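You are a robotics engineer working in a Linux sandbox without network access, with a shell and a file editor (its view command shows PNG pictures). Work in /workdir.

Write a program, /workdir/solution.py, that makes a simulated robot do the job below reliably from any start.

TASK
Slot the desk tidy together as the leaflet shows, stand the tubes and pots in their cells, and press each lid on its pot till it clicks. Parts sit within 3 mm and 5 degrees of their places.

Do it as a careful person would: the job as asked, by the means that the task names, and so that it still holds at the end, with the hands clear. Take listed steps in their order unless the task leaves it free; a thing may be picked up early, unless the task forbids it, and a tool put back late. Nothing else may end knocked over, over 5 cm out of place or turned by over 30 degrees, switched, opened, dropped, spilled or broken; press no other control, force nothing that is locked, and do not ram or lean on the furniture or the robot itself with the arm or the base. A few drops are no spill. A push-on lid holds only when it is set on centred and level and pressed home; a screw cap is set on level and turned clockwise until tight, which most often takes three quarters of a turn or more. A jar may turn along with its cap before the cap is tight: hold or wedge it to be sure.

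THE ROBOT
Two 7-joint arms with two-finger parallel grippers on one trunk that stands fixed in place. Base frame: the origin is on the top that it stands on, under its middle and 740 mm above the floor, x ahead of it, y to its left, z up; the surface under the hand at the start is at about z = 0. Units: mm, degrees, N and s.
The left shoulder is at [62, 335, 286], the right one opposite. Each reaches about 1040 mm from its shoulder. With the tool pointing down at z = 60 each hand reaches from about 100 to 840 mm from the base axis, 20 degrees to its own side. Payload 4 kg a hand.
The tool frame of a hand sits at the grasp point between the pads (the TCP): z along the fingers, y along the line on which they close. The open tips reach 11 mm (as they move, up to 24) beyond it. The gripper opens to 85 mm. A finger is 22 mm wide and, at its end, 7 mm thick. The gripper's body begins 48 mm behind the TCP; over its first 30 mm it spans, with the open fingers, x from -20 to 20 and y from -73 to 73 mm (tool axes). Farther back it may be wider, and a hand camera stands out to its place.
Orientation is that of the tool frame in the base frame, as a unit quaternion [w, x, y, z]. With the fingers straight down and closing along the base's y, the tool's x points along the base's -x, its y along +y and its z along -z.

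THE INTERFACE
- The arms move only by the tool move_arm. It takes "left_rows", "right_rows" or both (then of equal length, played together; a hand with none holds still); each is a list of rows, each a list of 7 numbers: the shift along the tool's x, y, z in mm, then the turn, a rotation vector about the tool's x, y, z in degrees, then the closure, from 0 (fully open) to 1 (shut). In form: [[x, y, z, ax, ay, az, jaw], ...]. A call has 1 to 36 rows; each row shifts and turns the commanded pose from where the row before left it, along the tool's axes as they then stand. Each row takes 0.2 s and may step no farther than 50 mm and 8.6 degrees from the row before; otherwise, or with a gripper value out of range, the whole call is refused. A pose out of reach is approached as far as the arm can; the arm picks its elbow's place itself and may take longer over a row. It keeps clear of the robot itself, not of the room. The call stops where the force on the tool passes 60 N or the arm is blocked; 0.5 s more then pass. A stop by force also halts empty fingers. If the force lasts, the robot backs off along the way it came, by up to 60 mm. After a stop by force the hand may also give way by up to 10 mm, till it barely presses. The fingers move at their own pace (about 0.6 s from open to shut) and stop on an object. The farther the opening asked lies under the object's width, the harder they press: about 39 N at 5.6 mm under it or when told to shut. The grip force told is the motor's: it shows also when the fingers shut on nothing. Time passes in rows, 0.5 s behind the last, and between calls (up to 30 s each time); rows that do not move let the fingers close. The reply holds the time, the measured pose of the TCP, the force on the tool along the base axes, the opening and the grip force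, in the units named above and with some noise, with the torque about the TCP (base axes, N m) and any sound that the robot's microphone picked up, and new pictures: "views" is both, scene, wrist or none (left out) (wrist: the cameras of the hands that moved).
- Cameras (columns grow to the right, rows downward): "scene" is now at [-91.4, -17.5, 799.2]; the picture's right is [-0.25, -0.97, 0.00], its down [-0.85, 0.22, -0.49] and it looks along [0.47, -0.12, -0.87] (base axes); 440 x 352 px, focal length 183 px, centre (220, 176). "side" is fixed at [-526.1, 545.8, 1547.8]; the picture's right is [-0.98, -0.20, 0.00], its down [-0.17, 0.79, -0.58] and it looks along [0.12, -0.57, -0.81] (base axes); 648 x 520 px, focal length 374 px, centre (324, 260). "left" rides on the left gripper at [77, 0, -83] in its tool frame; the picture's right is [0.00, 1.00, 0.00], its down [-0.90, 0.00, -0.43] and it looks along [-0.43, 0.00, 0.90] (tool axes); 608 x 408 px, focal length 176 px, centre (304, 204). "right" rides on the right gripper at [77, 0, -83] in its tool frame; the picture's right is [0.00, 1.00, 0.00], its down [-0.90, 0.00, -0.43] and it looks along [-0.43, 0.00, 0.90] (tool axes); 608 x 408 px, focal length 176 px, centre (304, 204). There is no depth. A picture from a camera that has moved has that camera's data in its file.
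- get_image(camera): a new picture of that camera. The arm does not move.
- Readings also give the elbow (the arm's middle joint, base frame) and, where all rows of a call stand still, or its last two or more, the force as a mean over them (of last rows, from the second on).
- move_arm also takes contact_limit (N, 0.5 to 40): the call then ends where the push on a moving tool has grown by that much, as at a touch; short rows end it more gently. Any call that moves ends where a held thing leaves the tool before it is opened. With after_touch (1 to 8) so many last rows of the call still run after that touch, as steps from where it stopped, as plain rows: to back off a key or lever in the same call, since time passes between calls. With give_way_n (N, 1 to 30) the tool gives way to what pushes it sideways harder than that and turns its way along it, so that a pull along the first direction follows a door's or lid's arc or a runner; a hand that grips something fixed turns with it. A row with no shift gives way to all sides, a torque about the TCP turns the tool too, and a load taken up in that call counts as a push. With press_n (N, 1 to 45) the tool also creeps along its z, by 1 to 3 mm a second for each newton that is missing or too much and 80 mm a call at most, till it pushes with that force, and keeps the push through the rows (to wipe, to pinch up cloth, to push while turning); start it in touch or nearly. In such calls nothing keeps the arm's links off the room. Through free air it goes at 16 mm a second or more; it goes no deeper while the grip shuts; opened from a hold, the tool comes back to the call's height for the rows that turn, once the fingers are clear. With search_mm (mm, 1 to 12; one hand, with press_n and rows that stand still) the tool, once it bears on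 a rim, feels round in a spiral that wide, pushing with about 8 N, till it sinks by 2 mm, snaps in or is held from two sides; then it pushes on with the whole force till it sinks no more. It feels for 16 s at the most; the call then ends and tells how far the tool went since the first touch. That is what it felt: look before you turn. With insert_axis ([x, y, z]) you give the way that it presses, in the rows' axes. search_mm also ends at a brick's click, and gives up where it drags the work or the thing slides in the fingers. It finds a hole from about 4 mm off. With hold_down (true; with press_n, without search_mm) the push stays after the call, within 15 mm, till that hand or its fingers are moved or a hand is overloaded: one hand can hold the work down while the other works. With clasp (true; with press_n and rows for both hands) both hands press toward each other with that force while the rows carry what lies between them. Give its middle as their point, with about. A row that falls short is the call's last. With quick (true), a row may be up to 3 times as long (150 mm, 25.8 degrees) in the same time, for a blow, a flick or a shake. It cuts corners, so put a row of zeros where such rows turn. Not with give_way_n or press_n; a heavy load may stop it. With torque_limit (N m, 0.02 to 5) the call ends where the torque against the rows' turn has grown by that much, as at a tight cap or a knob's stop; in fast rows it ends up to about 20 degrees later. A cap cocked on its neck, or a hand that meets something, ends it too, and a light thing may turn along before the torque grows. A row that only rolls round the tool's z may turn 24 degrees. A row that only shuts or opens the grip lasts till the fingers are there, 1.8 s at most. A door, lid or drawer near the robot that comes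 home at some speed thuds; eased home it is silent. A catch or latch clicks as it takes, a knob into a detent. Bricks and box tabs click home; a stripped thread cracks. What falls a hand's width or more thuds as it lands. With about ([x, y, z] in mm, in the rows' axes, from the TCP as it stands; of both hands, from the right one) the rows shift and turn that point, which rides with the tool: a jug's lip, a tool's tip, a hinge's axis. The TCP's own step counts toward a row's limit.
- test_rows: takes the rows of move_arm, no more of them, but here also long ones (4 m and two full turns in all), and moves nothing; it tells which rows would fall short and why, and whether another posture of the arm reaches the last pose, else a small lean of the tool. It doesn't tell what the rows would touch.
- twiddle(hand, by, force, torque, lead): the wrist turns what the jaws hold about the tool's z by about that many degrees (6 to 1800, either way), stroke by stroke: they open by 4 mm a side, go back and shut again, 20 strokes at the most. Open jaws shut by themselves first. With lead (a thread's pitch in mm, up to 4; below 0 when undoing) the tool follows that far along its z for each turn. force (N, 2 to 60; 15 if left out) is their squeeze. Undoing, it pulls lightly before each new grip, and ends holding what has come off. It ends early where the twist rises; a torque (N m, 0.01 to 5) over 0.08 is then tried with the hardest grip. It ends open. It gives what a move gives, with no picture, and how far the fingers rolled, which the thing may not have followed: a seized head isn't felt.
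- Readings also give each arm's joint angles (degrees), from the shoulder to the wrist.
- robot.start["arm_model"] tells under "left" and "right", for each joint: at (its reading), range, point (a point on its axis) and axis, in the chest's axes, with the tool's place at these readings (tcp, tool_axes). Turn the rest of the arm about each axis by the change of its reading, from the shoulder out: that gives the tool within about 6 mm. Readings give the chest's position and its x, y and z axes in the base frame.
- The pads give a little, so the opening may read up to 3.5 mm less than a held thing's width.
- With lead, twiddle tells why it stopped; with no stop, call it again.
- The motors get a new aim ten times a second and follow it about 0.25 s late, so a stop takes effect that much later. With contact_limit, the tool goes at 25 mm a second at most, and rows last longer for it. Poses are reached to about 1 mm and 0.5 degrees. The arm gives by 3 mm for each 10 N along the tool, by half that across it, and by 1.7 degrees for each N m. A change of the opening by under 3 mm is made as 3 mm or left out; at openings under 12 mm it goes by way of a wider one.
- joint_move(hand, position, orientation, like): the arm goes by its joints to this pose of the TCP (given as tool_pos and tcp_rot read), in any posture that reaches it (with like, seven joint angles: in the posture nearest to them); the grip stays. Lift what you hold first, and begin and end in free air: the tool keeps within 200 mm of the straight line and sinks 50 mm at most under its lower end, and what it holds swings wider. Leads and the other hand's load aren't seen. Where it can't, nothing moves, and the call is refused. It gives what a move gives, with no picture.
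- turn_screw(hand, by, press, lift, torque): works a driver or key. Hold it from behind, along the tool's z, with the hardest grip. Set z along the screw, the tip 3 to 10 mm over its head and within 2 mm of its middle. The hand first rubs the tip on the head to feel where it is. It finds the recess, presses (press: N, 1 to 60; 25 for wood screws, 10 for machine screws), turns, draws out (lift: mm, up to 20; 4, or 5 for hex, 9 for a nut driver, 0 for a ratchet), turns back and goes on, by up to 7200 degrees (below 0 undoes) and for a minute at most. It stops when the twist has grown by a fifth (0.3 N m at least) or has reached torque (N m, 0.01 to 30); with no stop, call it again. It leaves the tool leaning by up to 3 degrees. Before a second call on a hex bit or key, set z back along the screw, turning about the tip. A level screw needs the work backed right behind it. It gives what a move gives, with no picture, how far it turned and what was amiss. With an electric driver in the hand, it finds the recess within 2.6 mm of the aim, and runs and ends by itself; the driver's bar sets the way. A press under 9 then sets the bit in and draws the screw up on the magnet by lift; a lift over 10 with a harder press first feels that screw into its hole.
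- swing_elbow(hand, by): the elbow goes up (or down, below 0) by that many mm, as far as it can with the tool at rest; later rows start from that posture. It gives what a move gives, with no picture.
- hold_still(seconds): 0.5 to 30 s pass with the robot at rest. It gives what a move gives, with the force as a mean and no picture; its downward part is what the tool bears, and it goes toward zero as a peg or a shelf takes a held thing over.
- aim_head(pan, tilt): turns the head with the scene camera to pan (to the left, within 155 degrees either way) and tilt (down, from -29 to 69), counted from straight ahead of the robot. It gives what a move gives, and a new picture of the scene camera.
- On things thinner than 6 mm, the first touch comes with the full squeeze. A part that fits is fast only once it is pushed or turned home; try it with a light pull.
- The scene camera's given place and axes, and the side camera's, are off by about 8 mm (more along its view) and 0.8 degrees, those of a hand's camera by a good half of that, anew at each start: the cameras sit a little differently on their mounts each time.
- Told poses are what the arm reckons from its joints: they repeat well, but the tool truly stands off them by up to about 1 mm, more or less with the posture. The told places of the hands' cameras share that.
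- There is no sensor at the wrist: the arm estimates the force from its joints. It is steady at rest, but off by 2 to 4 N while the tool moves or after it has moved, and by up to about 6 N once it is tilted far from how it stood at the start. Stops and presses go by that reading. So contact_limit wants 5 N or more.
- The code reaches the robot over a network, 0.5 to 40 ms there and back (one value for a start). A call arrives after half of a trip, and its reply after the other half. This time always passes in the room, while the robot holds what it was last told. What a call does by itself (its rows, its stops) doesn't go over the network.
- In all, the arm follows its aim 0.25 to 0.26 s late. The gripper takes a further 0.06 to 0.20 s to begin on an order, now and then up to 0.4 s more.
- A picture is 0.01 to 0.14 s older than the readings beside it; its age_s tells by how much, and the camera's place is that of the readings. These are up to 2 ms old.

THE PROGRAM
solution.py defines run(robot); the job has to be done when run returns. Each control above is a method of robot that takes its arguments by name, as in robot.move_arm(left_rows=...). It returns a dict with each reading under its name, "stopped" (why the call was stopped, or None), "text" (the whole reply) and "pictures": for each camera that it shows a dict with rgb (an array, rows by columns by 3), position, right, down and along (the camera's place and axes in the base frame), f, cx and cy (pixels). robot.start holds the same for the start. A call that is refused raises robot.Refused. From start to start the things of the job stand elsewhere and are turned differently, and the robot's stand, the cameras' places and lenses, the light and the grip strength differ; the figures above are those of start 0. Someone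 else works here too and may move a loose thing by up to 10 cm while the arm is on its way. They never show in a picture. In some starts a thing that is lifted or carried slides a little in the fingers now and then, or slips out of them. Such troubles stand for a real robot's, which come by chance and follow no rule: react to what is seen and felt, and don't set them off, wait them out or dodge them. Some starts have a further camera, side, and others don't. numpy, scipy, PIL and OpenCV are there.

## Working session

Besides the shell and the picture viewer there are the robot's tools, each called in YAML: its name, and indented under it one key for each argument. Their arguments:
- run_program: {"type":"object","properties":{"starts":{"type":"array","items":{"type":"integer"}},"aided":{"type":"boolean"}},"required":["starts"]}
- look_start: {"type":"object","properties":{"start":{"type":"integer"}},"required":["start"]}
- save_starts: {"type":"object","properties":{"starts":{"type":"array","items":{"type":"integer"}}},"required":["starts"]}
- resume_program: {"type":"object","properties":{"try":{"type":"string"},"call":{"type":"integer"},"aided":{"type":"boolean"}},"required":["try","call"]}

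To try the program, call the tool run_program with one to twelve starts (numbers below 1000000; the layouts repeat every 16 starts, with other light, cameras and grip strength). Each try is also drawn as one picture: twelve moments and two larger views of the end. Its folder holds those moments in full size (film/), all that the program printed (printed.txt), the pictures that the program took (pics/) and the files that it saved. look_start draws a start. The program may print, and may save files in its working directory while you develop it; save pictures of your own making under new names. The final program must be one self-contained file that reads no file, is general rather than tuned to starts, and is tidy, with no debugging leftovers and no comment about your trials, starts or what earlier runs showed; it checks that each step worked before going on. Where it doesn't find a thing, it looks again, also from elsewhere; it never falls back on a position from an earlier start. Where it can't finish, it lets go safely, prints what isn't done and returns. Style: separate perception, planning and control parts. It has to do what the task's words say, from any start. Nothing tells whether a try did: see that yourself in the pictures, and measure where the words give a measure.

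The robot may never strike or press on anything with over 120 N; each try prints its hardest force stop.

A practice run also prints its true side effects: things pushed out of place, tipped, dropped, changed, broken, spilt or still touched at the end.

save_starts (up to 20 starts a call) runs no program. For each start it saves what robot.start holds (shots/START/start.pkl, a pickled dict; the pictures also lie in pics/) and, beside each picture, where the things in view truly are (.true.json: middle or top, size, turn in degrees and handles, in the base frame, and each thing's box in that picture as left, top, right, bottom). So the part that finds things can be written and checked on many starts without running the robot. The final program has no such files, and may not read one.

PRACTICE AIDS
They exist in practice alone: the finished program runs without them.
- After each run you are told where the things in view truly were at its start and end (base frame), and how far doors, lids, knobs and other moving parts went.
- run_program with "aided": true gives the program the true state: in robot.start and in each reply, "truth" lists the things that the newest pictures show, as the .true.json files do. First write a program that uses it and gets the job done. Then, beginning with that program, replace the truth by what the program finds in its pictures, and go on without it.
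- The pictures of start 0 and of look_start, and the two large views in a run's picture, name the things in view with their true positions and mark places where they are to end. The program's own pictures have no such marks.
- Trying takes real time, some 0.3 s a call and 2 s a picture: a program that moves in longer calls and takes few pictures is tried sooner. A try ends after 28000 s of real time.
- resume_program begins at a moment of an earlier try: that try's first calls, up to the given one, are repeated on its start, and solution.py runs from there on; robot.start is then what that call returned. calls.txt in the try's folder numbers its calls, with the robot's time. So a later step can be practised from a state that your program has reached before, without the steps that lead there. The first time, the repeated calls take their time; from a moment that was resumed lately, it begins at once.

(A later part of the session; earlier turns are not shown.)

```bash
cd /workdir; ls; ls dev dev/src; wc -l dev/src/*; cat dev/build.sh dev/final.sh dev/drops.py dev/rec.py
```

```text
dev
dump.py
pics
runs
shots
solution.py
start0
dev:
a.py
b.py
build.sh
cal0.py
dd.py
drops.py
dv.py
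e.py
e1.py
e2.py
e3.py
e4.py
e5.py
e6.py
e7.py
e8.py
e9.py
ed.py
fallback_016.py
final.sh
g1.py
g2.py
g3.py
lg.sh
mont.py
pr.sh
rec.py
sm.sh
src
sy.py
t.py
t2.py
t3.py
tplan.py
vt.py
xlib.py

dev/src:
00_head.py
05_robot.py
10_kit.py
20_view.py
22_search.py
25_base.py
26_parts.py
27_fallen.py
28_held.py
35_plan.py
40_arm.py
50_job.py
   150 dev/src/00_head.py
    29 dev/src/05_robot.py
   186 dev/src/10_kit.py
   240 dev/src/20_view.py
    53 dev/src/22_search.py
   106 dev/src/25_base.py
   106 dev/src/26_parts.py
   260 dev/src/27_fallen.py
    58 dev/src/28_held.py
   427 dev/src/35_plan.py
   162 dev/src/40_arm.py
   691 dev/src/50_job.py
  2468 total
#!/bin/bash
cd /workdir; cat dev/src/*.py "$@" > solution.py; python3 -c "import ast;ast.parse(open('solution.py').read())" && wc -l solution.py
#!/bin/bash
cd /workdir; cat dev/src/*.py | grep -v '^ *note(' > solution.py; python3 -c "import ast;ast.parse(open('solution.py').read())" && wc -l solution.py; python3 -m pyflakes solution.py 2>/dev/null


# ---- deliberate releases on the way ----
_carry=Job.carry_over
_D={}
_PANELS=False
def _drop_carry(self,target):
    part=self.hold.part
    if part not in _D and part in _D['which']:
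        _D[part]=1; a=self.arm; rng=_D['rng']; h=self.carrying_height()
        R=route(a,self.tool_for(target).at_height(h),h)
        n=int(rng.choice([1,2,2,3,3,4,len(R)//2+1,len(R)-1]))
        rows=a._rows(R[:n+2])
        for r in rows[n:]:
            r[6]=1-(part.width+8)/85; r[3]+=rng.normal()*_D['spin']
            k=np.linalg.norm(r[3:6]); r[3:6]=[float(x*min(1,8.5/max(k,1e-6))) for x in r[3:6]]
        a.asked=part.width+8
        a.reply=a.robot.move_arm(**{a.side+'_rows':rows[:36]}); a.aim=a.pose
        log('EVENT drop',part.name,n,a.pose.pos)
        a.hold=None; raise Dropped(a.pose.pos)
    return _carry(self,target)
Job.carry_over=_drop_carry
_run2=run
def run(robot):
    seed=int(abs(robot.start['left_tool_pos'][0])*10+abs(robot.start['right_tool_pos'][1])*70)
    _D.update(rng=np.random.default_rng(seed),which=PARTS[:7] if _PANELS else PARTS[10:],spin=2.0)
    if _PANELS:
        del PARTS[7:]; del STEPS[4:]
        Job.review=lambda self,p: None
    _run2(robot)


# ---- development recorder ----
import pickle as _pk, sys as _sys, time as _tm
np.set_printoptions(precision=1,suppress=True,linewidth=200)
_S={'truth':[], 'n':0, 'time':0}
_LOGF=open('log.txt','w')
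def log(*a):
    print(f"{_S['time']:.0f} v{_S['n']-1}",*a,file=_LOGF,flush=True)
_look=Arm.look
def _rec_look(self,*a,**k):
    v=_look(self,*a,**k)
    f=_sys._getframe(1); tags=[]
    while f and len(tags)<4: tags.append(f.f_code.co_name); f=f.f_back
    _S['truth']=self.reply.get('truth') or []; _S['n']+=1; _S['time']=self.reply['time']
    with open('views.pkl','ab') as fh:
        _pk.dump(dict(tag='<'.join(tags),side=self.side,rgb=v.rgb.astype(np.uint8),f=v.focal,tool=(v.tool.pos,v.tool.rot),opening=v.opening,
                  mount=(self.mount.pos,self.mount.rot),time=self.reply['time'],truth=self.reply.get('truth')),fh)
    return v
Arm.look=_rec_look
def _extra(r): return [l[:170] for l in r['text'].split('\n') if l.strip() and not l.startswith(('left_','right_','time','chest','head','left joints','right joints','stopped','pictures','stops so far'))]
def _short(s): return s and ('TOUCH' if 'changed by as much' in s else s[-90:])
_follow=Arm.follow
def _rec_follow(self,poses,**o):
    s=_follow(self,poses,**o); _S['time']=self.reply['time']
    e=_extra(self.reply) if 'views' not in o else [l for l in _extra(self.reply) if 'heard' in l]
    if (s and 'changed by as much' not in s) or e: log('   !',_short(s),e,self.pose.pos,self.joints.round())
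    return s
Arm.follow=_rec_follow
_sw=Arm.swing_to
def _rec_sw(self,goal):
    j=self.joints; t=self.reply['time']; _sw(self,goal)
    if abs(self.joints[2])>12 or self.reply['stopped'] or self.reply['time']==t: log('   swing',j.round(),'->',self.joints.round(),self.pose.pos-goal.pos,round(self.reply['time']-t,1),self.reply['stopped'])
Arm.swing_to=_rec_sw
_NAME={p:p.name.replace(' tube',' pen tube').replace(' pot',' little pot' if p in POTS else ' pot') for p in PARTS}
for _p in SLOPING: _NAME[_p]='sloping panel'
def _tr(name,near=None):
    T=[t for t in _S['truth'] if t['name']==name]
    if near is not None: T.sort(key=lambda t:np.linalg.norm(np.array(t['centre'])-near))
    return T[0] if T else None
def _mid(p): return np.array([0,0,36.5 if p in SLOPING else p.height/2])
def _err(p,pose):
    t=pose and _tr(_NAME[p],pose.apply(_mid(p)))
    return f"err{pose.local(t['centre'])-_mid(p)} tilt{t['tilt']}" if t else ''
def _berr(pose):
    t=_tr('grooved base')
    return f"berr{pose.local(t['centre'])[:2]} {wrap(t['yaw']-pose.yaw):.1f}" if t else ''
def _fit(f): return f"s{f.share():.2f} n{f.count()} fl{f.count(FLUTES)}"
def _arm(j): a=j.arm; return f"{a.pose.pos} F{a.force} op{a.opening} {_short(a.reply['stopped']) or ''}"
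def _held(j):
    h=j.hold
    if not h: return ''
    d=h.taken@h.grasp.inverse(); sl=np.r_[d.apply(_mid(h.part))-_mid(h.part),turn_vector(d.rot)]
    return (f"SLIP{sl} " if np.abs(sl).max()>.01 else '')+'held '+_err(h.part,h.pose(j.arm.pose))
def note(tag,*a):
    if tag=='judged': pass
    elif tag=='neighbour':
        if a[1].share()<=.3 or apart(a[1].pose,a[2])>2 or a[1].pose.tilt>1: log('  neighbour',a[0].name,_fit(a[1]),a[2].local(a[1].pose.pos),round(a[1].pose.tilt),_err(a[0],a[1].pose))
    elif tag=='checked':
        j,p,f,g=a; T=_S['truth']; log('  checked',_fit(f),_err(p,f.pose),'guess',_err(p,g),'moved',g.local(f.pose.pos),turn_vector(g.rot.T@f.pose.rot))
    elif tag=='drag': q=a[0]; log('DRAG',q.arm.side,round(q.cost),q.tool.pos,q.shift)
    elif tag=='searched':
        j,p,s,place=a; sc=j.scene
        if not s.pose: return log('  searched nothing',place)
        log('  searched',p.name,f"{s.sureness:.2f}",s.pose.pos,round(s.pose.tilt),_err(p,s.pose))
        with open('scenes.pkl','ab') as fh:
            _pk.dump(dict(part=p.name,n=_S['n'],place=place,base=(sc.base.pos,sc.base.rot),racks=[(q.pos,q.rot) for q in sc.racks.values()],
              loose={k.name:(q.pos,q.rot) for k,q in sc.loose.items()},fitted=[k.name for k in sc.fitted],truth=[t for t in _S['truth'] if t['name']==_NAME[p]]),fh)
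    elif tag in('handover','standing up'):
        q=a[1]; log('PINCH',a[0].name,q and f'{q.arm.side} {q.cost:.0f} {q.tool.pos} lean{180-q.tool.tilt:.0f} w{q.width:.1f} to{q.goal.tilt:.0f}')
    elif tag in('pinching','pinched'): log(' ',tag,_arm(a[0]),'off',a[0].arm.pose.pos-a[1].tool.pos)
    elif tag=='offered': j,p,f,pose,g,q=a; log(' ',tag,_fit(f),_err(p,f.pose),'own',_err(p,pose),round(pose.tilt,1),'guess',_err(p,g),q and f'{q.cost:.0f} {q.grasp.pos}')
    elif tag=='found' or (tag=='confirm' and len(a)==2): log(' ',tag,a[0].name,f"{a[1].sureness:.2f}",a[1].pose and a[1].pose.pos[:2],_err(a[0],a[1].pose))
    elif tag=='confirm': log(' ',tag,_fit(a[1]),'own',_fit(a[2]),_err(a[0],a[2].pose))
    elif tag=='calibrated': d=CAMERA_MOUNT.inverse()@a[0]; log(tag,d.pos,turn_vector(d.rot),_fit(a[1]),a[1].pose.pos,_berr(a[1].pose))
    elif tag=='rack': log(tag,a[1].pose.pos,round(a[1].pose.yaw,1),_fit(a[1]))
    elif tag in('track','refound'): log(' ',tag,_fit(a[1]),'moved',a[0].scene.base.local(a[1].pose.pos)[:2],_berr(a[1].pose),_held(a[0]))
    elif tag=='plan': q=a[1]; log('PART',a[0].name,q.arm.side,round(q.cost),q.grasp.pos,round(math.degrees(math.acos(-q.grasp.rot[2,2]))),q.spin_from,q.spin_to)
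    elif tag=='seated': log(' ',tag,a[1],round(a[2],1),_arm(a[0]),_held(a[0]))
    elif tag=='inspect':
        j,p,f,pose=a; t=_tr(_NAME[p],f.pose.apply(_mid(p))); b=_tr('grooved base')
        log(' ',tag,p.name,_fit(f),(pose.pos-p.home.pos)[:2],t and b and f"TRUE{level(*b['centre'][:2],0,b['yaw']).local(t['centre'])-p.home.apply(_mid(p))} tilt{t['tilt']}")
    elif tag=='lies': log(tag,_tr(_NAME[a[1]],a[0].arm.pose.pos*[1,1,0]),[t for t in _S['truth'] if t['tilt']>5])
    else: log(' ',tag,*[_arm(x) if isinstance(x,Scout) else x for x in a])
_run=run
def run(robot):
    try: _run(robot)
    finally: log('END'); print('time',_S['time'],'views',_S['n'])
```

```bash
cd /workdir/dev/src; cat 00_head.py 05_robot.py 10_kit.py
```

```text
"""Assembles the desk tidy: panels into the base, tubes and pots into their cells, lids on the pots.

Units are mm, degrees and N.  A hand's heading is the compass direction in which its camera looks
when the fingers point down.  The base's own axes are u (across the grooves) and v (along them,
away from the red edge).
"""
import contextlib
import itertools
import math
from dataclasses import dataclass, field, replace
from functools import lru_cache, partial

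import cv2
import numpy as np
from scipy.ndimage import gaussian_filter1d
from scipy.optimize import least_squares
from scipy.spatial import ConvexHull, KDTree
from scipy.spatial.transform import Rotation

# ======================================================================================
# Geometry
# ======================================================================================

DOWN = np.diag([-1.0, 1.0, -1.0])
UP = np.array([0.0, 0.0, 1.0])


def first(pair):
    return pair[0]


def wrap(angle):
    return (angle + 180.0) % 360.0 - 180.0


def turn(vector):
    return Rotation.from_rotvec(vector, degrees=True).as_matrix()


def turn_vector(matrix):
    return Rotation.from_matrix(matrix).as_rotvec(degrees=True)


def about_z(angle):
    c, s = math.cos(math.radians(angle)), math.sin(math.radians(angle))
    return np.array([[c, -s, 0.0], [s, c, 0.0], [0.0, 0.0, 1.0]])


def bearing(vector):
    return math.degrees(math.atan2(vector[1], vector[0]))


def unit(vectors):
    return vectors / np.maximum(np.linalg.norm(vectors, axis=-1, keepdims=True), 1e-9)


@dataclass
class Pose:
    """A rigid frame: its origin and its axes (columns)."""
    pos: np.ndarray
    rot: np.ndarray

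    def __post_init__(self):
        self.pos = np.array(self.pos, float)

    def __matmul__(self, other):
        return Pose(self.apply(other.pos), self.rot @ other.rot)

    def apply(self, points):
        return np.asarray(points, float) @ self.rot.T + self.pos

    def local(self, points):
        return (np.asarray(points, float) - self.pos) @ self.rot

    def inverse(self):
        return Pose(-self.pos @ self.rot, self.rot.T)

    def shifted(self, by):
        return Pose(self.pos + by, self.rot)

    def at_height(self, z):
        return Pose([self.pos[0], self.pos[1], z], self.rot)

    def nudged(self, six):
        """The frame after a shift and a turn in its own axes."""
        return self @ Pose(six[:3], turn(six[3:]))

    @property
    def yaw(self):
        return bearing(self.rot[:, 0])

    @property
    def tilt(self):
        return math.degrees(math.acos(np.clip(self.rot[2, 2], -1.0, 1.0)))

    @property
    def heading(self):
        return bearing(self.rot[:, 1]) - 90.0


def level(x, y, z, yaw=0.0):
    return Pose([x, y, z], about_z(yaw))


def spun(pose, angle):
    return pose @ level(0.0, 0.0, 0.0, angle)


def pointing_down(pos, heading, lean=0.0):
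    """A tool pose with the fingers down, leaning toward the heading by so many degrees."""
    return Pose(pos, about_z(heading) @ turn([0.0, -lean, 0.0]) @ DOWN)


class Solid:
    """The convex hull of some points."""

    def __init__(self, points):
        planes = np.unique(ConvexHull(points).equations.round(4), axis=0)
        self.normals, self.offsets = planes[:, :3], planes[:, 3]

    def entry(self, eye, points, margin=0.0):
        """At what share of the way to each point a ray from the eye meets the solid, grown by the margin."""
        outside = self.normals @ eye + self.offsets - margin
        closing = (eye - points) @ self.normals.T
        crossing = outside / np.where(np.abs(closing) < 1e-9, 1e-9, closing)
        enter = np.where(closing > -1e-9, crossing, 0.0).max(-1)
        return np.where(enter < np.where(closing > -1e-9, np.inf, crossing).min(-1), enter, np.inf)

    def hides(self, eye, points, margin=0.0):
        return self.entry(eye, points, margin) < 1.0


def circle(radius, z, count=24):
    angle = np.arange(count) * 2 * np.pi / count
    return np.stack([radius * np.cos(angle), radius * np.sin(angle), np.full(count, float(z))], -1)


def cylinder(radius, low, high, count=32):
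    return np.r_[circle(radius, low, count), circle(radius, high, count)]


def block(half, top):
    return np.array(list(itertools.product((-half[0], half[0]), (-half[1], half[1]), (0.0, top))))


def apart(first, second):
    """How far two poses are apart as seen from above."""
    return float(np.linalg.norm(first.pos[:2] - second.pos[:2]))


# ======================================================================================
# The hand, in the tool's frame
# ======================================================================================

FULL_OPENING = 85.0
CAMERA_MOUNT = Pose([77.0, 0.0, -82.6], np.array([[0.0, 1.0, 0.0], [-0.9026, 0.0, -0.4305],
                                                  [-0.4305, 0.0, 0.9026]]).T)
CAMERA_AND_WRIST = np.array([[[30, -25, -125], [97, 25, -72]], [[-48, -48, -360], [48, 48, -200]]], float)


def tip_reach(opening):
    """How far the finger tips stand beyond the TCP."""
    return float(np.interp(opening, [0, 20, 45, 55, 70, 85], [24.3, 24.2, 22.0, 20.2, 16.5, 11.0]))


@lru_cache(maxsize=64)
def gripper_boxes(opening):
    """The gripper as boxes, each given by two opposite corners."""
    tip, gap = tip_reach(opening), opening / 2
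    boxes = [[[-20, -42, -100], [20, 42, -48]], [[-38, -38, -200], [38, 38, -90]], [[-56, -18, -125], [-30, 18, -77]]]
    spans = [(11, gap, gap + 7.5, tip - 7, tip), (11, gap, gap + 12.5, tip - 42, tip - 7),
             (14, gap, gap + 33, tip - 54, tip - 42)]
    inner, outer = np.linspace(gap, 5, 5), np.linspace(gap + 33, 63 + 0.12 * opening, 5)
    z = np.linspace(tip - 54, -90, 5)
    spans += [(19.5, inner[i], outer[i], z[i], z[i - 1]) for i in range(1, 5)]
    boxes += [[[-x, side * y0, z0], [x, side * y1, z1]] for x, y0, y1, z0, z1 in spans for side in (-1, 1)]
    return np.array(boxes, float)


# ======================================================================================
# The kit, as the leaflet shows it
# ======================================================================================

PITCH = 56.0
BOARD = 4.0
NOTCH = 4.6
FLUTE = 7.6
BASE_HALF = (100.0, 75.5)
BASE_TOP = 15.0
FRONT_STRIPE = 72.0
GROOVE_FLOOR = 7.0
GROOVE_HALF = (3.3, 68.5)
GROOVES = (-1.5 * PITCH, -0.5 * PITCH, 0.5 * PITCH, 1.5 * PITCH)
RACK_PITCH = 34.0
RACK_TOP = 14.0
RACK_FLOOR = 6.0
LEAFLET_FOOT, LEAFLET_SLOPE, LEAFLET_SPANS = 75.0, 1.3, ((-220, 220), (385, 820))
WALL = 255.0
CUP_RADIUS = 22.0
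CUP_BORE = 18.5
LID_DISC = 11.0
KNOB_RADIUS = 7.1
PLUG = 6.0
COLOURS = {"purple": (280.0, 48.0, 0.12), "teal": (180.0, 22.0, 0.39), "blue": (216.0, 17.0, 0.33),
           "yellow": (52.0, 15.0, 0.33), "orange": (25.0, 11.0, 0.33), "red": (3.0, 12.0, 0.33)}


@dataclass(eq=False)
class Part:
    """A part's frame lies in the middle of its underside; `home` is that frame in the base's.

    Each kind gives the `corners` of its hull, points `filling` its coloured body and the `outline` of its top."""
    name: str
    home: Pose
    height: float

    @property
    def middle(self):
        return self.height / 2 * UP

    def turned_over(self, pose):
        """The pose in which the part takes up the same room with its top and its foot swapped."""
        return pose @ Pose(2.0 * self.filling().mean(0) * UP, turn([0.0, 180.0, 0.0]))


@dataclass(eq=False)
class Panel(Part):
    """Its x is across the board, its y along it and uphill; `height` is that of its middle.

    The corrugation that shows in its top edge runs along x = `zigzag`.  A notch is given by its y
    and the heights between which it runs; `shade` is how much browner than wood its faces are."""
    half_length: float
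    slope: float
    zigzag: float
    notches: list
    shade: tuple
    width = BOARD

    def top(self, y):
        return self.height + self.slope * y

    def corners(self):
        return np.array([[x, y, z] for x in (-BOARD / 2, BOARD / 2) for y in (-self.half_length, self.half_length)
                         for z in (0.0, self.top(y))])

    def border(self, grown=0.0):
        """The corners of its middle plane, in order round it."""
        ends = self.half_length + grown
        return np.array([[0.0, -ends, -grown], [0.0, -ends, self.top(-ends) + grown],
                         [0.0, ends, self.top(ends) + grown], [0.0, ends, -grown]])

    def filling(self):
        front_low, front_high, back_high, back_low = self.border(-4.0)
        return np.linspace(np.linspace(front_low, front_high, 3), np.linspace(back_low, back_high, 3), 7).reshape(-1, 3)

    def outline(self):
        return np.array([[x, y, self.top(y)] for x in (-BOARD / 2, BOARD / 2)
                         for y in np.linspace(-self.half_length, self.half_length, round(self.half_length / 2.5))])

    def stood_up(self, pose):
        """The pose turned about the panel's foot till it no longer leans."""
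        return pose.nudged([0, 0, 0, 0, math.degrees(math.atan2(pose.rot[2, 0], pose.rot[2, 2])), 0])

    def laid_flat(self, pose, z):
        """The pose turned the shortest way till the panel lies flat, with its middle at the height z."""
        axes = Rotation.align_vectors([math.copysign(1.0, pose.rot[2, 0]) * UP], [pose.rot[:, 0]])[0].as_matrix() @ pose.rot
        return Pose([*pose.apply(self.middle)[:2], z], axes) @ level(*-self.middle)


@dataclass(eq=False)
class Cup(Part):
    """A tube, which is open at both ends, or a pot.

    Its colour is a hue, how far the light may shift that, and the least saturation."""
    colour: tuple
    width = 2 * CUP_RADIUS

    def corners(self):
        return np.r_[circle(CUP_RADIUS, 0.0, 12), circle(CUP_RADIUS, self.height, 12)]

    def filling(self):
        return np.concatenate([circle(CUP_RADIUS - 3.0, z, 6) for z in np.linspace(4.0, self.height - 4.0, 4)])

    def outline(self):
        return circle(CUP_RADIUS, self.height, 32)


@dataclass(eq=False)
class Lid(Part):
    colour: tuple
    pot: Cup
    width = 2 * KNOB_RADIUS

    def corners(self):
        return np.r_[circle(CUP_RADIUS, PLUG, 12), circle(CUP_RADIUS, LID_DISC, 12), circle(KNOB_RADIUS, self.height, 6)]

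    def filling(self):
        return np.concatenate([circle(radius, (PLUG + LID_DISC) / 2, 10) for radius in (15.0, CUP_RADIUS - 1.5)])

    def outline(self):
        return np.r_[circle(CUP_RADIUS, LID_DISC), circle(KNOB_RADIUS, self.height, 8)]


SLOPING = [Panel(f"sloping panel {number}", level(u, 0.0, GROOVE_FLOOR), 56.0, 68.0, 0.25, -0.7,
                 [(-PITCH, 25.0, 38.0), (0.0, 32.0, 52.0), (PITCH, 39.0, 66.0)], (0.07, 0.8))
           for number, u in enumerate(GROOVES, 1)]
SLOTTED = [Panel(f"{name} slotted panel", level(0.0, row * PITCH, BASE_TOP, 90.0), height, 96.0, 0.0, 0.6,
                 [(u, 0.0, height / 2) for u in GROOVES], (-0.75, -0.15))
           for name, row, height in (("tall", 1, 62.0), ("medium", 0, 48.0), ("low", -1, 34.0))]
TUBES = [Cup(f"{name} tube", level(column * PITCH, PITCH / 2, BASE_TOP), height, COLOURS[name])
         for name, column, height in (("purple", 1, 88.0), ("teal", 0, 100.0), ("blue", -1, 112.0))]
POTS = [Cup(f"{name} pot", level(column * PITCH, -PITCH / 2, BASE_TOP), 62.0, COLOURS[name])
        for name, column in (("red", -1), ("orange", 0), ("yellow", 1))]
LIDS = [Lid(f"{pot.name} lid", pot.home.shifted((pot.height - PLUG) * UP), 26.0, pot.colour, pot) for pot in POTS]
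STEPS = [SLOPING, *([panel] for panel in SLOTTED), TUBES, POTS, LIDS]
PARTS = [part for step in STEPS for part in step]


@dataclass(eq=False)
class Rack:
    """A tray with a row of panels along its x."""
    name: str
    half: tuple
    panels: list

    def seat(self, panel):
        return level(RACK_PITCH * (self.panels.index(panel) - (len(self.panels) - 1) / 2), 0.0, RACK_FLOOR)


RACKS = [Rack("rack of sloping panels", (63.3, 76.6), SLOPING), Rack("rack of slotted panels", (46.0, 104.6), SLOTTED[::-1])]


@dataclass
class Scene:
    """What is known of the table: loose parts have a pose on it, fitted ones a pose in the base's frame.

    `bumps` are points where the fingers have lately been stopped or have found no hold."""
    base: Pose = None
    racks: dict = field(default_factory=dict)
    loose: dict = field(default_factory=dict)
    fitted: dict = field(default_factory=dict)
    bumps: list = field(default_factory=list)

    def poses(self, but=()):
        poses = {**self.loose, **{part: self.base @ pose for part, pose in self.fitted.items()}}
        return {part: pose for part, pose in poses.items() if part not in but}

    def seat(self, panel):
        """Where a panel stands in its rack."""
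        return next(pose @ rack.seat(panel) for rack, pose in self.racks.items() if panel in rack.panels)

    def leaflets(self):
        """The corners of the wedges that the leaflets take up, leaning back behind the slotted panels."""
        section = ((-12.0, 0.0), (200.0, 0.0), (190.0, 200.0 * LEAFLET_SLOPE))
        return [self.racks[RACKS[1]].apply([[LEAFLET_FOOT + back, y, z] for y in span for back, z in section])
                for span in LEAFLET_SPANS]

    def trays(self, top=BASE_TOP):
        """The corners of the base and of the racks."""
        return [self.base.apply(block(BASE_HALF, top)), *(pose.apply(block(rack.half, top)) for rack, pose in self.racks.items())]

    def solids(self, but=()):
        return [Solid(pose.apply(part.corners())) for part, pose in self.poses(but).items()]
```

```bash
cd /workdir/dev/src; cat 20_view.py 22_search.py 25_base.py 26_parts.py
```

```text
# ======================================================================================
# Perception: pictures and the fitting of edges
# ======================================================================================

class View:
    """A picture of a hand's camera, with the pose of the tool at which it was taken."""

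    def __init__(self, picture, tool, opening, mount):
        self.rgb = np.asarray(picture["rgb"], np.float32)
        self.shade = np.log(self.rgb.mean(2) + 15.0)
        self.focal = float(picture["f"])
        self.centre = np.array([picture["cx"] - 0.5, picture["cy"] - 0.5])
        self.tool, self.opening = tool, opening
        self.remount(mount)

    def remount(self, mount):
        self.mount = mount
        self.camera = self.tool @ mount
        self.free = self._free_pixels()

    def _free_pixels(self):
        """The pixels that the hand itself does not cover."""
        covered = np.zeros(self.rgb.shape[:2], np.uint8)
        for box in gripper_boxes(self.opening):
            corners = np.array(list(itertools.product(*box.T)))
            corners[:, 2] = np.maximum(corners[:, 2], -90.0)
            pixels = self.project(corners, self.mount)
            cv2.fillConvexPoly(covered, cv2.convexHull(np.round(pixels).astype(np.int32)), 1)
        covered = cv2.dilate(covered, np.ones((7, 7), np.uint8))
        covered[:3], covered[-3:], covered[:, :3], covered[:, -3:] = 1, 1, 1, 1
        return 1 - covered

    def project(self, points, camera=None):
        local = (camera or self.camera).local(points)
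        return self.centre + self.focal * local[..., :2] / np.maximum(local[..., 2:], 1.0)

    def grain(self, points):
        """How long a stretch of a level face one pixel covers at each point."""
        way = points - self.camera.pos
        depth = np.maximum(way @ self.camera.rot[:, 2], 1.0)
        return np.sqrt(depth ** 3 / np.maximum(-way[..., 2], 1.0)) / self.focal

    def pick(self, image, pixels, method=cv2.INTER_LINEAR):
        """The image's values at any array of pixel positions."""
        pixels = np.clip(pixels, -50, 5000).astype(np.float32)
        flat = pixels.reshape(len(pixels), -1, 2)
        values = cv2.remap(image, flat[..., 0], flat[..., 1], method)
        return values.reshape(pixels.shape[:-1] + image.shape[2:])

    def sees(self, points, blockers=(), margin=1.5):
        seen = self.pick(self.free, self.project(points), cv2.INTER_NEAREST) > 0
        for blocker in blockers:
            seen &= ~blocker.hides(self.camera.pos, points, margin)
        return seen

    def colours(self, points, blockers=()):
        """The colours of those of the points that are in sight."""
        if not len(points):
            return np.zeros((0, 3), np.float32)
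        return self.pick(self.rgb, self.project(points))[self.sees(points, blockers)]


@dataclass
class Edges:
    """Points on a thing's edges, in its own frame.

    Across each edge, going the way of `across`, the colour mix `mix` (weights of the logarithms
    of red, green and blue) falls; with ANY_CHANGE the colour just changes."""
    points: np.ndarray
    along: np.ndarray
    across: np.ndarray
    mix: np.ndarray
    label: np.ndarray

    def __add__(self, other):
        return Edges(*(np.concatenate(pair) for pair in zip(vars(self).values(), vars(other).values())))

    def __radd__(self, nothing):
        return self

    def __getitem__(self, chosen):
        return Edges(*(values[chosen] for values in vars(self).values()))

    def __len__(self):
        return len(self.points)


BRIGHTNESS = (0.3, 0.5, 0.2)
REDNESS = (1.0, -1.0, 0.0)
WOODINESS = (1.0, -0.5, 0.0)
GREEN = (0.0, 1.0, 0.0)
BLUE = (0.0, 0.0, 1.0)
ANY_CHANGE = (0.0, 0.0, 0.0)
FLUTES, KNOB, NOTCHES = -1, -2, -3


def line_edge(start, end, across, mix=BRIGHTNESS, label=0, spacing=5.0):
    start, end = np.array(start, float), np.array(end, float)
    count = max(1, round(np.linalg.norm(end - start) / spacing))
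    share = (np.arange(count)[:, None] + 0.5) / count
    return Edges(start + share * (end - start), np.tile(unit(end - start), (count, 1)),
                 np.tile(np.array(across, float), (count, 1)), np.tile(mix, (count, 1)), np.full(count, label))


def circle_edge(radius, z, outward, mix=BRIGHTNESS, label=0, count=48):
    radial = circle(1.0, 0.0, count)
    return Edges(radius * radial + z * UP, np.cross(UP, radial), outward * radial,
                 np.tile(mix, (count, 1)), np.full(count, label))


def silhouette(view, pose, bodies, mix, label=0, spacing=4.0):
    """The outline that a thing made of convex bodies, each given by its corners, shows in the view."""
    eye, solids, outline = pose.local(view.camera.pos), [Solid(corners) for corners in bodies], []
    for corners, solid in zip(bodies, solids):
        ring = corners[cv2.convexHull(view.project(pose.apply(corners)).astype(np.float32), returnPoints=False).ravel()]
        normals = unit(np.cross(np.roll(ring, -1, 0) - ring, ring - eye))
        edges = sum(line_edge(start, end, normal * np.sign(normal @ (start - corners.mean(0))), mix, label, spacing)
                    for start, end, normal in zip(ring, np.roll(ring, -1, 0), normals))
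        for other in solids:
            if other is not solid:
                edges = edges[~other.hides(eye, 4 * edges.points - 3 * eye, 1.0)]
        outline.append(edges)
    return sum(outline)


@dataclass
class Match:
    """Where a picture shows the edge points that it could show."""
    view: View
    edges: Edges
    pixels: np.ndarray
    normals: np.ndarray
    expected: int

    def misfit(self, pose, camera=None):
        """How far each point lies outside its edge in the picture, in pixels."""
        shown = self.view.project(pose.apply(self.edges.points), camera)
        return ((shown - self.pixels) * self.normals).sum(-1)


def match_edges(view, edges, pose, reach, blockers=(), contrast=0.06):
    """Looks, up to `reach` pixels to either side of each edge point, for the steepest fall."""
    edges = edges[view.sees(pose.apply(edges.points), blockers)]
    if not len(edges):
        return Match(view, edges, np.zeros((0, 2)), np.zeros((0, 2)), 0)
    world = pose.apply(edges.points)
    pixels = view.project(world)
    along = unit(view.project(world + 0.1 * edges.along @ pose.rot.T) - pixels)
    normals = np.stack([-along[:, 1], along[:, 0]], -1)
    normals *= np.sign(((view.project(world + 0.1 * edges.across @ pose.rot.T) - pixels) * normals).sum(-1))[:, None]
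    offsets = np.arange(-reach - 1.0, reach + 1.01, 0.25)
    grid = (pixels[:, None, None] + offsets[None, :, None, None] * normals[:, None, None]
            + np.arange(-1.5, 1.6)[None, None, :, None] * along[:, None, None])
    colours = view.pick(view.rgb, grid, cv2.INTER_CUBIC).mean(2)
    steps = (colours[:, :-6] - colours[:, 6:]) / (colours.mean(1, keepdims=True) + 12.0)
    fall = np.where(edges.mix.any(1)[:, None], (steps * edges.mix[:, None]).sum(-1), np.sqrt((steps ** 2).mean(-1)))
    offsets = offsets[3:-3]
    peak = (fall[:, 1:-1] >= fall[:, :-2]) & (fall[:, 1:-1] >= fall[:, 2:])
    nearness = 1.0 - 0.4 * (offsets[1:-1] / reach) ** 2
    best = (fall[:, 1:-1] * peak * nearness).argmax(1) + 1
    index = np.arange(len(best))
    before, at, after = fall[index, best - 1], fall[index, best], fall[index, best + 1]
    found = offsets[best] + 0.125 * np.clip((before - after) / np.minimum(before - 2 * at + after, -1e-9), -2, 2)
    good = peak[index, best - 1] & (at > contrast)
    return Match(view, edges[good], (pixels + found[:, None] * normals)[good], normals[good], len(edges))


def match_flutes(view, panel, placed, pose, reach, blockers=()):
    """Looks to either side of a panel's top edge for the zigzag of its corrugation.

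    `placed` is the panel's pose in the frame of the thing that is fitted."""
    period = FLUTE / math.hypot(1.0, panel.slope)
    middles = np.arange(period - panel.half_length, panel.half_length - period, period)
    edges = Edges(placed.apply(np.c_[np.full_like(middles, panel.zigzag), middles, panel.top(middles)]),
                  *(np.tile(row, (len(middles), 1)) for row in (placed.rot[:, 1], placed.rot[:, 0], BRIGHTNESS)),
                  np.full(len(middles), FLUTES))
    world, along = pose.apply(edges.points), pose.rot @ placed.rot @ [0.0, 1.0, panel.slope]
    lengthwise = view.project(world + period * along) - view.project(world)
    facing = unit(view.camera.pos - world) @ (pose.rot @ placed.rot[:, 2])
    seen = view.sees(world, blockers, -0.5) & (np.linalg.norm(lengthwise, axis=1) > 3.2) & (facing > 0.3)
    edges, world, lengthwise = edges[seen], world[seen], lengthwise[seen]
    if not len(edges):
        return Match(view, edges, np.zeros((0, 2)), np.zeros((0, 2)), 0)
    across = pose.rot @ placed.rot[:, 0]
    offsets, steps = 0.25 * np.arange(-4 * reach - 5, 4 * reach + 6), np.arange(-9.5, 10.0) / 8
    grid = world[:, None, None] + offsets[:, None, None] * across + period * steps[:, None] * along
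    window = np.hanning(len(steps) + 2)[1:-1]
    shades = view.pick(view.shade, view.project(grid), cv2.INTER_CUBIC)
    waves = (shades - (shades @ window / window.sum())[..., None]) @ (window * np.exp(2j * np.pi * steps)) / window.sum()
    left, right = waves[:, :-10], waves[:, 10:]
    strength = np.abs(left - right) - np.abs(left + right)
    best = strength.argmax(1)
    good = (strength.max(1) > 0.015) & (best > 0) & (best < strength.shape[1] - 1)
    pixels = view.project(world + offsets[best + 5, None] * across)
    return Match(view, edges[good], pixels[good], unit(lengthwise[good, ::-1] * [-1, 1]), len(edges))


@dataclass
class Fit:
    pose: Pose
    matches: list

    def share(self, *labels, within=0.9):
        """The share of the edge points in view that lie on an edge of the picture."""
        return self.count(*labels, within=within) / max(1, sum(match.expected for match in self.matches))

    def count(self, *labels, within=0.9):
        return sum(int(((np.abs(match.misfit(self.pose)) < within)
                        & (np.isin(match.edges.label, labels) | (not labels))).sum()) for match in self.matches)


FLAT = (60.0, 60.0, 0.0, 0.0, 0.0, 30.0)


def fit_edges(views, edges, guess, slack=FLAT, reaches=(5, 3, 2), blockers=(), contrast=0.06, panels=()):
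    """Moves a thing from the guess till its edges, and the tops of its panels, lie on those of the pictures.

    `slack` tells how far it is expected to be off, along and about each of its own axes."""
    slack = np.array(slack, float)
    loose = slack > 0
    change, matches = np.zeros(loose.sum()), []

    def moved(values):
        six = np.zeros(6)
        six[loose] = values
        return guess.nudged(six)

    def misfits(values):
        pose = moved(values)
        return np.concatenate([match.misfit(pose) for match in matches] + [0.5 * values / slack[loose]])

    for reach in reaches:
        pose = moved(change)
        matches = [match_edges(view, edges(view, pose) if callable(edges) else edges, pose, reach, blockers, contrast)
                   for view in views if edges is not None]
        matches += [match_flutes(view, panel, placed, pose, reach + 0.5, blockers) for view in views for panel, placed in panels]
        change = least_squares(misfits, change, loss="cauchy", f_scale=reach / 4, max_nfev=25, xtol=1e-4).x
    return Fit(moved(change), matches)


class Area:
    """A grid over a part of the table."""

    def __init__(self, low, high, step=2.0):
        self.step = step
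        self.x, self.y = np.meshgrid(np.arange(low[0], high[0], step), np.arange(low[1], high[1], step))

    def slopes(self, views, z, mix):
        """Which way the colour mix rises at the height z, as a mean over the views that show the place."""
        points = np.stack([self.x, self.y, np.full_like(self.x, z)], -1)
        total, seen = np.zeros((2, *self.x.shape), np.float32), np.zeros(self.x.shape, np.float32)
        for view in views:
            pixels = view.project(points)
            shown = view.pick(view.free, pixels, cv2.INTER_NEAREST) * (view.grain(points) < 5.0)
            if shown.any():
                image = cv2.GaussianBlur(view.pick(np.log(view.rgb + 12.0) @ np.float32(mix), pixels), (0, 0), 0.8)
                slope = np.array(np.gradient(image, self.step)[::-1])
                total += shown * slope / (np.hypot(*slope) + 0.025)
                seen += shown
        return total / np.maximum(seen, min(len(views), 2.0))

    def search(self, views, edges, yaws=(0.0,), count=1, apart=20.0):
        """The places, best first, where a thing's level edges agree with the views: (score, pose) pairs."""
        kinds, kind = np.unique(np.c_[edges.points[:, 2], edges.mix], axis=0, return_inverse=True)
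        slopes = [self.slopes(views, row[0], row[1:]) for row in kinds]
        radius = math.ceil(np.linalg.norm(edges.points[:, :2], axis=1).max() / self.step) + 1
        best, best_yaw = np.full(self.x.shape, -1.0), np.zeros(self.x.shape)
        for yaw in yaws:
            cells = np.round(edges.points @ about_z(yaw).T / self.step).astype(int) + radius
            across, score = edges.across @ about_z(yaw).T, 0.0
            for index, slope in enumerate(slopes):
                chosen = kind.ravel() == index
                for axis in (0, 1):
                    kernel = np.zeros((2 * radius + 1,) * 2, np.float32)
                    np.add.at(kernel, (cells[chosen, 1], cells[chosen, 0]), -across[chosen, axis] / len(edges))
                    score = score + cv2.filter2D(slope[axis], -1, kernel, borderType=cv2.BORDER_CONSTANT)
            best_yaw[score > best] = yaw
            best = np.maximum(best, score)
        found = []
        for _ in range(count):
            at = np.unravel_index(best.argmax(), best.shape)
            found.append((float(best[at]), level(self.x[at], self.y[at], 0.0, best_yaw[at])))
            best[np.hypot(self.x - self.x[at], self.y - self.y[at]) < apart] = -1.0
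        return found


def around(place, radius, step=2.0):
    return Area(place[:2] - radius, place[:2] + radius, step)


TABLE = ((-40.0, -520.0), (700.0, 440.0))


GROOVE_EDGE, SIDE_EDGE, BACK_EDGE, RED_EDGE, RIM_EDGE = range(5)


def base_edges(outline):
    (hu, hv), (gu, gv), z = BASE_HALF, GROOVE_HALF, BASE_TOP
    edges = sum(line_edge([u + s * gu, -gv + 5, z], [u + s * gu, gv - 5, z], [-s, 0, 0], label=GROOVE_EDGE)
                for u in GROOVES for s in (-1, 1))
    edges += sum(line_edge([s * hu, -gv + 4, z], [s * hu, hv - 4, z], [s, 0, 0], outline, SIDE_EDGE) for s in (-1, 1))
    edges += line_edge([-hu + 4, hv, z], [hu - 4, hv, z], [0, 1, 0], outline, BACK_EDGE, 3)
    edges += sum(line_edge([u + 7, -gv, z], [u + PITCH - 7, -gv, z], [0, -1, 0], GREEN, RED_EDGE, 3)
                 for u in GROOVES[:-1])
    return edges + line_edge([-hu + 4, -hv, z], [hu - 4, -hv, z], [0, -1, 0], REDNESS, RED_EDGE, 3)


BASE_EDGES = base_edges(BRIGHTNESS)
SHADED_BASE_EDGES = base_edges(WOODINESS)


def calibrate(views, base):
    """The camera's true mount and the base's pose, from views of the bare base."""
    start = views[0].mount
    places = [fit_edges([view], BASE_EDGES, base, (60, 60, 8, 0, 0, 30), (7, 5, 3, 2)) for view in views]
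    matches = [place.matches[0] for place in places if place.share() > 0.5]
    slack = np.array([5.0, 5.0, 8.0, 1.0, 1.0, 1.0, 50.0, 50.0, 0.1, 30.0, 1.0])

    def unpack(values):
        return start.nudged(values[:6]), base.nudged([*values[6:9], 0.0, 0.0, values[9]])

    def misfits(values):
        mount, pose = unpack(values)
        return np.concatenate([match.misfit(pose, match.view.tool @ mount) + values[10] * (match.edges.mix[:, 1] > 0)
                               for match in matches])

    values = np.zeros(11)
    for scale in (2.0, 0.5, 0.4):
        values = least_squares(lambda v: np.r_[misfits(v), 0.3 * v / slack], values, loss="soft_l1", f_scale=scale).x
        mount, pose = unpack(values)
        for view in views:
            view.remount(mount)
        matches = [match_edges(view, BASE_EDGES, pose, 2) for view in views]
    return mount, Fit(pose, matches)


def redness(views, base, v, blockers=()):
    """How red the views show a line across the base's top; 0 where it is hidden."""
    points = base.apply([[u, v, BASE_TOP] for u in np.arange(-90.0, 91.0, 6.0)])
    colours = np.concatenate([view.colours(points, blockers) for view in views]) + 12.0
    return np.median(np.log(colours) @ REDNESS) if len(colours) > 5 else 0.0


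def front_redness(views, base):
    """How much redder the views show the base's front edge than its back edge."""
    return redness(views, base, -FRONT_STRIPE) - redness(views, base, FRONT_STRIPE)


def find_bare_base(view):
    """The base as one view shows it, with a camera that may sit some way off its told place."""
    plain = BASE_EDGES[BASE_EDGES.label == GROOVE_EDGE]
    (_, guess), = Area(*TABLE, 3.0).search([view], BASE_EDGES[BASE_EDGES.label != RED_EDGE], np.arange(0.0, 180.0, 3.0))
    guess = fit_edges([view], plain, guess, (60, 0, 10, 0, 0, 30), (3, 2)).pose
    fits = [fit_edges([view], BASE_EDGES, guess.nudged([0, along, 0, 0, 0, yaw]), (60, 60, 10, 0, 0, 30), (3, 2, 2))
            for yaw in (0.0, 180.0) for along in (-3.5, 3.5)]
    return max(fits, key=lambda fit: front_redness([view], fit.pose) + fit.share())


def tidy_edges(scene):
    """The base's edges that the fitted panels leave open, and the rims of the fitted cups."""
    edges = SHADED_BASE_EDGES
    for part, pose in scene.fitted.items():
        if part in SLOPING:
            edges = edges[(edges.label != GROOVE_EDGE) | (np.abs(edges.points[:, 0] - pose.pos[0]) > 5.0)]
        elif isinstance(part, Cup):
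            rim = circle_edge(CUP_BORE, part.height, -1.0, label=RIM_EDGE, count=24)
            edges += replace(rim, points=rim.points + pose.pos)
    return edges


def fit_tidy(views, scene, guess, blockers=(), reaches=(4, 3, 2), grid_only=False):
    """The base's pose near the guess, by its own edges and by the tops of the panels in it."""
    blockers = [*blockers, *replace(scene, base=guess.shifted(-2.0 * UP)).solids()]
    panels = [(part, part.home) for part in scene.fitted if isinstance(part, Panel)]
    edges = None if grid_only and len(panels) == len(SLOPING + SLOTTED) else tidy_edges(scene)
    return fit_edges(views, edges, guess, (2, 2, 0, 0, 0, 1), reaches, blockers, panels=panels)


def tidy_likelihood(fit, views, blockers):
    """How well edges and red stripe bear a pose of the base out."""
    stripe = np.clip(redness(views, fit.pose, -FRONT_STRIPE, blockers), 0.0, 0.6)
    return fit.share() * min(1.0, fit.count() / 60) * (1.0 + 0.7 * stripe)


def follow_tidy(views, scene, blockers=()):
    """The base's pose about where it was; along the grooves, one side of the red stripe may pass for the other."""
    fits = [fit_tidy(views, scene, scene.base @ level(0.0, along, 0.0), blockers) for along in (0.0, -7.0, 7.0)]
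    return max(fits, key=lambda fit: tidy_likelihood(fit, views, [*blockers, *scene.solids()]) - 0.01 * apart(fit.pose, scene.base))


def find_tidy(views, scene, blockers=()):
    """The base's pose after it has been moved."""
    yaws = scene.base.yaw + np.arange(-60.0, 61.0, 3.0)
    places = around(scene.base.pos, 140.0, 3.0).search(views, tidy_edges(scene), yaws, count=8, apart=10.0)
    fits = [fit_tidy(views, scene, place, blockers, (6, 4, 3, 2)) for _, place in places]
    best = max(fits, key=lambda fit: tidy_likelihood(fit, views, blockers))
    return follow_tidy(views, replace(scene, base=best.pose), blockers)


def tray_edges(rack, z, mix):
    corners = block(rack.half, 0.0)[[0, 2, 6, 4]] + z * UP
    return sum(line_edge(a + 3 * unit(b - a), b - 3 * unit(b - a), unit((a + b) * [1, 1, 0]), mix, spacing=3.0)
               for a, b in zip(corners, np.roll(corners, -1, 0)))


def fit_rack(views, rack, guess, panels):
    """The rack's pose near the guess, by its tray and by the panels that still stand in it."""
    seats = [(panel, rack.seat(panel)) for panel in panels]
    blockers = [Solid((guess @ seat).apply(panel.corners())) for panel, seat in seats]
    return fit_edges(views, tray_edges(rack, RACK_TOP, (0.6, 0.4, 0.0)), guess, FLAT, (4, 2, 2), blockers, panels=seats)


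def find_rack(views, close_views, rack, base):
    """The full rack: found by its outline against the mat, turned the right way by its panels' tops."""
    bodies = [block(rack.half, RACK_TOP)] + [rack.seat(panel).apply(panel.corners()) for panel in rack.panels]
    places = Area(*TABLE, 3.0).search(views, tray_edges(rack, 0.7 * RACK_TOP, REDNESS), np.arange(0.0, 180.0, 3.0), 6, 40.0)
    fits = [fit_edges(views, lambda view, pose: silhouette(view, pose, bodies, REDNESS), spun(place, spin),
                      FLAT, (4, 2, 2), contrast=0.12)
            for _, place in places for spin in (0.0, 180.0) if apart(place, base) > 100.0]
    place = max(fits, key=Fit.share).pose
    return max((fit_rack(views + close_views, rack, spun(place, spin), rack.panels) for spin in (0.0, 180.0)),
               key=lambda fit: fit.count(FLUTES))


def fit_standing_panel(views, panel, guess, blockers=()):
    """Where the top edge of a panel lies, across its board, when it stands or leans in a groove."""
    return max((fit_edges(views, None, guess.nudged([0, 0, 0, 0, lean, 0]), (3, 0, 0, 0, 0, 2), (3, 2), blockers,
                          panels=[(panel, level(0, 0, 0))]) for lean in (0.0, -4.5, 4.5, -9.0, 9.0)), key=Fit.count)


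def top_offset(panel, pose, upright):
    """How far to the side of its upright place a panel's top edge is."""
    return abs(upright.local(pose.apply(panel.height * UP))[0])


def tint(part, colours):
    """How well each of the colours agrees with the part's, from 0 to 1."""
    hue, saturation, _ = cv2.cvtColor(np.float32(colours)[None] / 255.0, cv2.COLOR_RGB2HSV)[0].T
    own, spread, least = part.colour
    return np.exp(-(wrap(hue - own) / spread) ** 2) * np.clip((saturation - least) / 0.15, 0.0, 1.0)


def chroma(part):
    """The colour mix in which the part stands out, whatever the light."""
    logs = np.log(cv2.cvtColor(np.float32([[[part.colour[0], 0.65, 1.0]]]), cv2.COLOR_HSV2RGB)[0, 0])
    return tuple(2.0 * (logs - logs.mean()) / np.ptp(logs))


def colour_share(part, views, pose, blockers=()):
    """How much of a cup's wall, or of a lid's disc, shows the part's colour."""
    colours = []
    for view in views:
        if isinstance(part, Lid):
            points = np.r_[circle(13.0, LID_DISC), circle(18.0, LID_DISC)]
        else:
            points = np.concatenate([circle(CUP_RADIUS, z) for z in np.linspace(8.0, part.height - 8.0, 6)])
            facing = (unit(pose.local(view.camera.pos) - points) * points)[:, :2].sum(1) / CUP_RADIUS
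            points = points[facing > 0.15]
        colours.append(view.colours(pose.apply(points), blockers))
    colours = np.concatenate(colours)
    return float(tint(part, colours).mean()) if len(colours) > 8 else 0.0


def top_edges(part):
    """The edges of a cup's white rim, or of a lid's disc."""
    if isinstance(part, Lid):
        return circle_edge(CUP_RADIUS, (PLUG + LID_DISC) / 2, 1.0, chroma(part))
    return circle_edge(CUP_BORE, part.height, -1.0) + circle_edge(CUP_RADIUS, part.height, 1.0, BLUE)


def fit_round(views, part, guess, blockers=(), reaches=(4, 2, 2)):
    """A cup's or a lid's pose near the guess."""
    def lid_edges(view, pose):
        disc = silhouette(view, pose, [cylinder(CUP_RADIUS, PLUG, LID_DISC)], ANY_CHANGE, spacing=3.0)
        return disc + circle_edge(KNOB_RADIUS, part.height, 1.0, BLUE, KNOB, 20)

    edges = lid_edges if isinstance(part, Lid) else top_edges(part)
    return fit_edges(views, edges, guess, (20, 20, 0, 0, 0, 0), reaches, blockers, 0.12)


@dataclass
class Sighting:
    sureness: float
    pose: Pose


def sight_round(views, part, guess, blockers=()):
    """A cup or a lid near the guess, and how sure it is by shape and colour that it is this one."""
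    fit = fit_round(views, part, guess, blockers)
    sureness = fit.share(within=1.2) * min(1.0, fit.count(within=1.2) / 16) * colour_share(part, views, fit.pose, blockers)
    if isinstance(part, Lid):
        sureness *= min(1.0, 6.0 * fit.share(KNOB, within=1.2))
    return Sighting(sureness * (0.7 if isinstance(part, Lid) else 1.0), fit.pose)


def find_round(views, part, area, scene, z=0.0):
    """The likeliest place in the area for a cup or a lid that stands at the height z."""
    taken = [pose for other, pose in scene.poses(but=[part]).items() if not isinstance(other, Panel)]
    edges = top_edges(part)
    places = [place.at_height(z) for _, place in area.search(views, replace(edges, points=edges.points + z * UP), count=8)
              if all(apart(place, pose) > 35.0 for pose in taken)]
    sightings = [sight_round(views, part, place, scene.solids(but=[part])) for place in places]
    return max(sightings, key=lambda sighting: sighting.sureness, default=Sighting(0.0, None))
```

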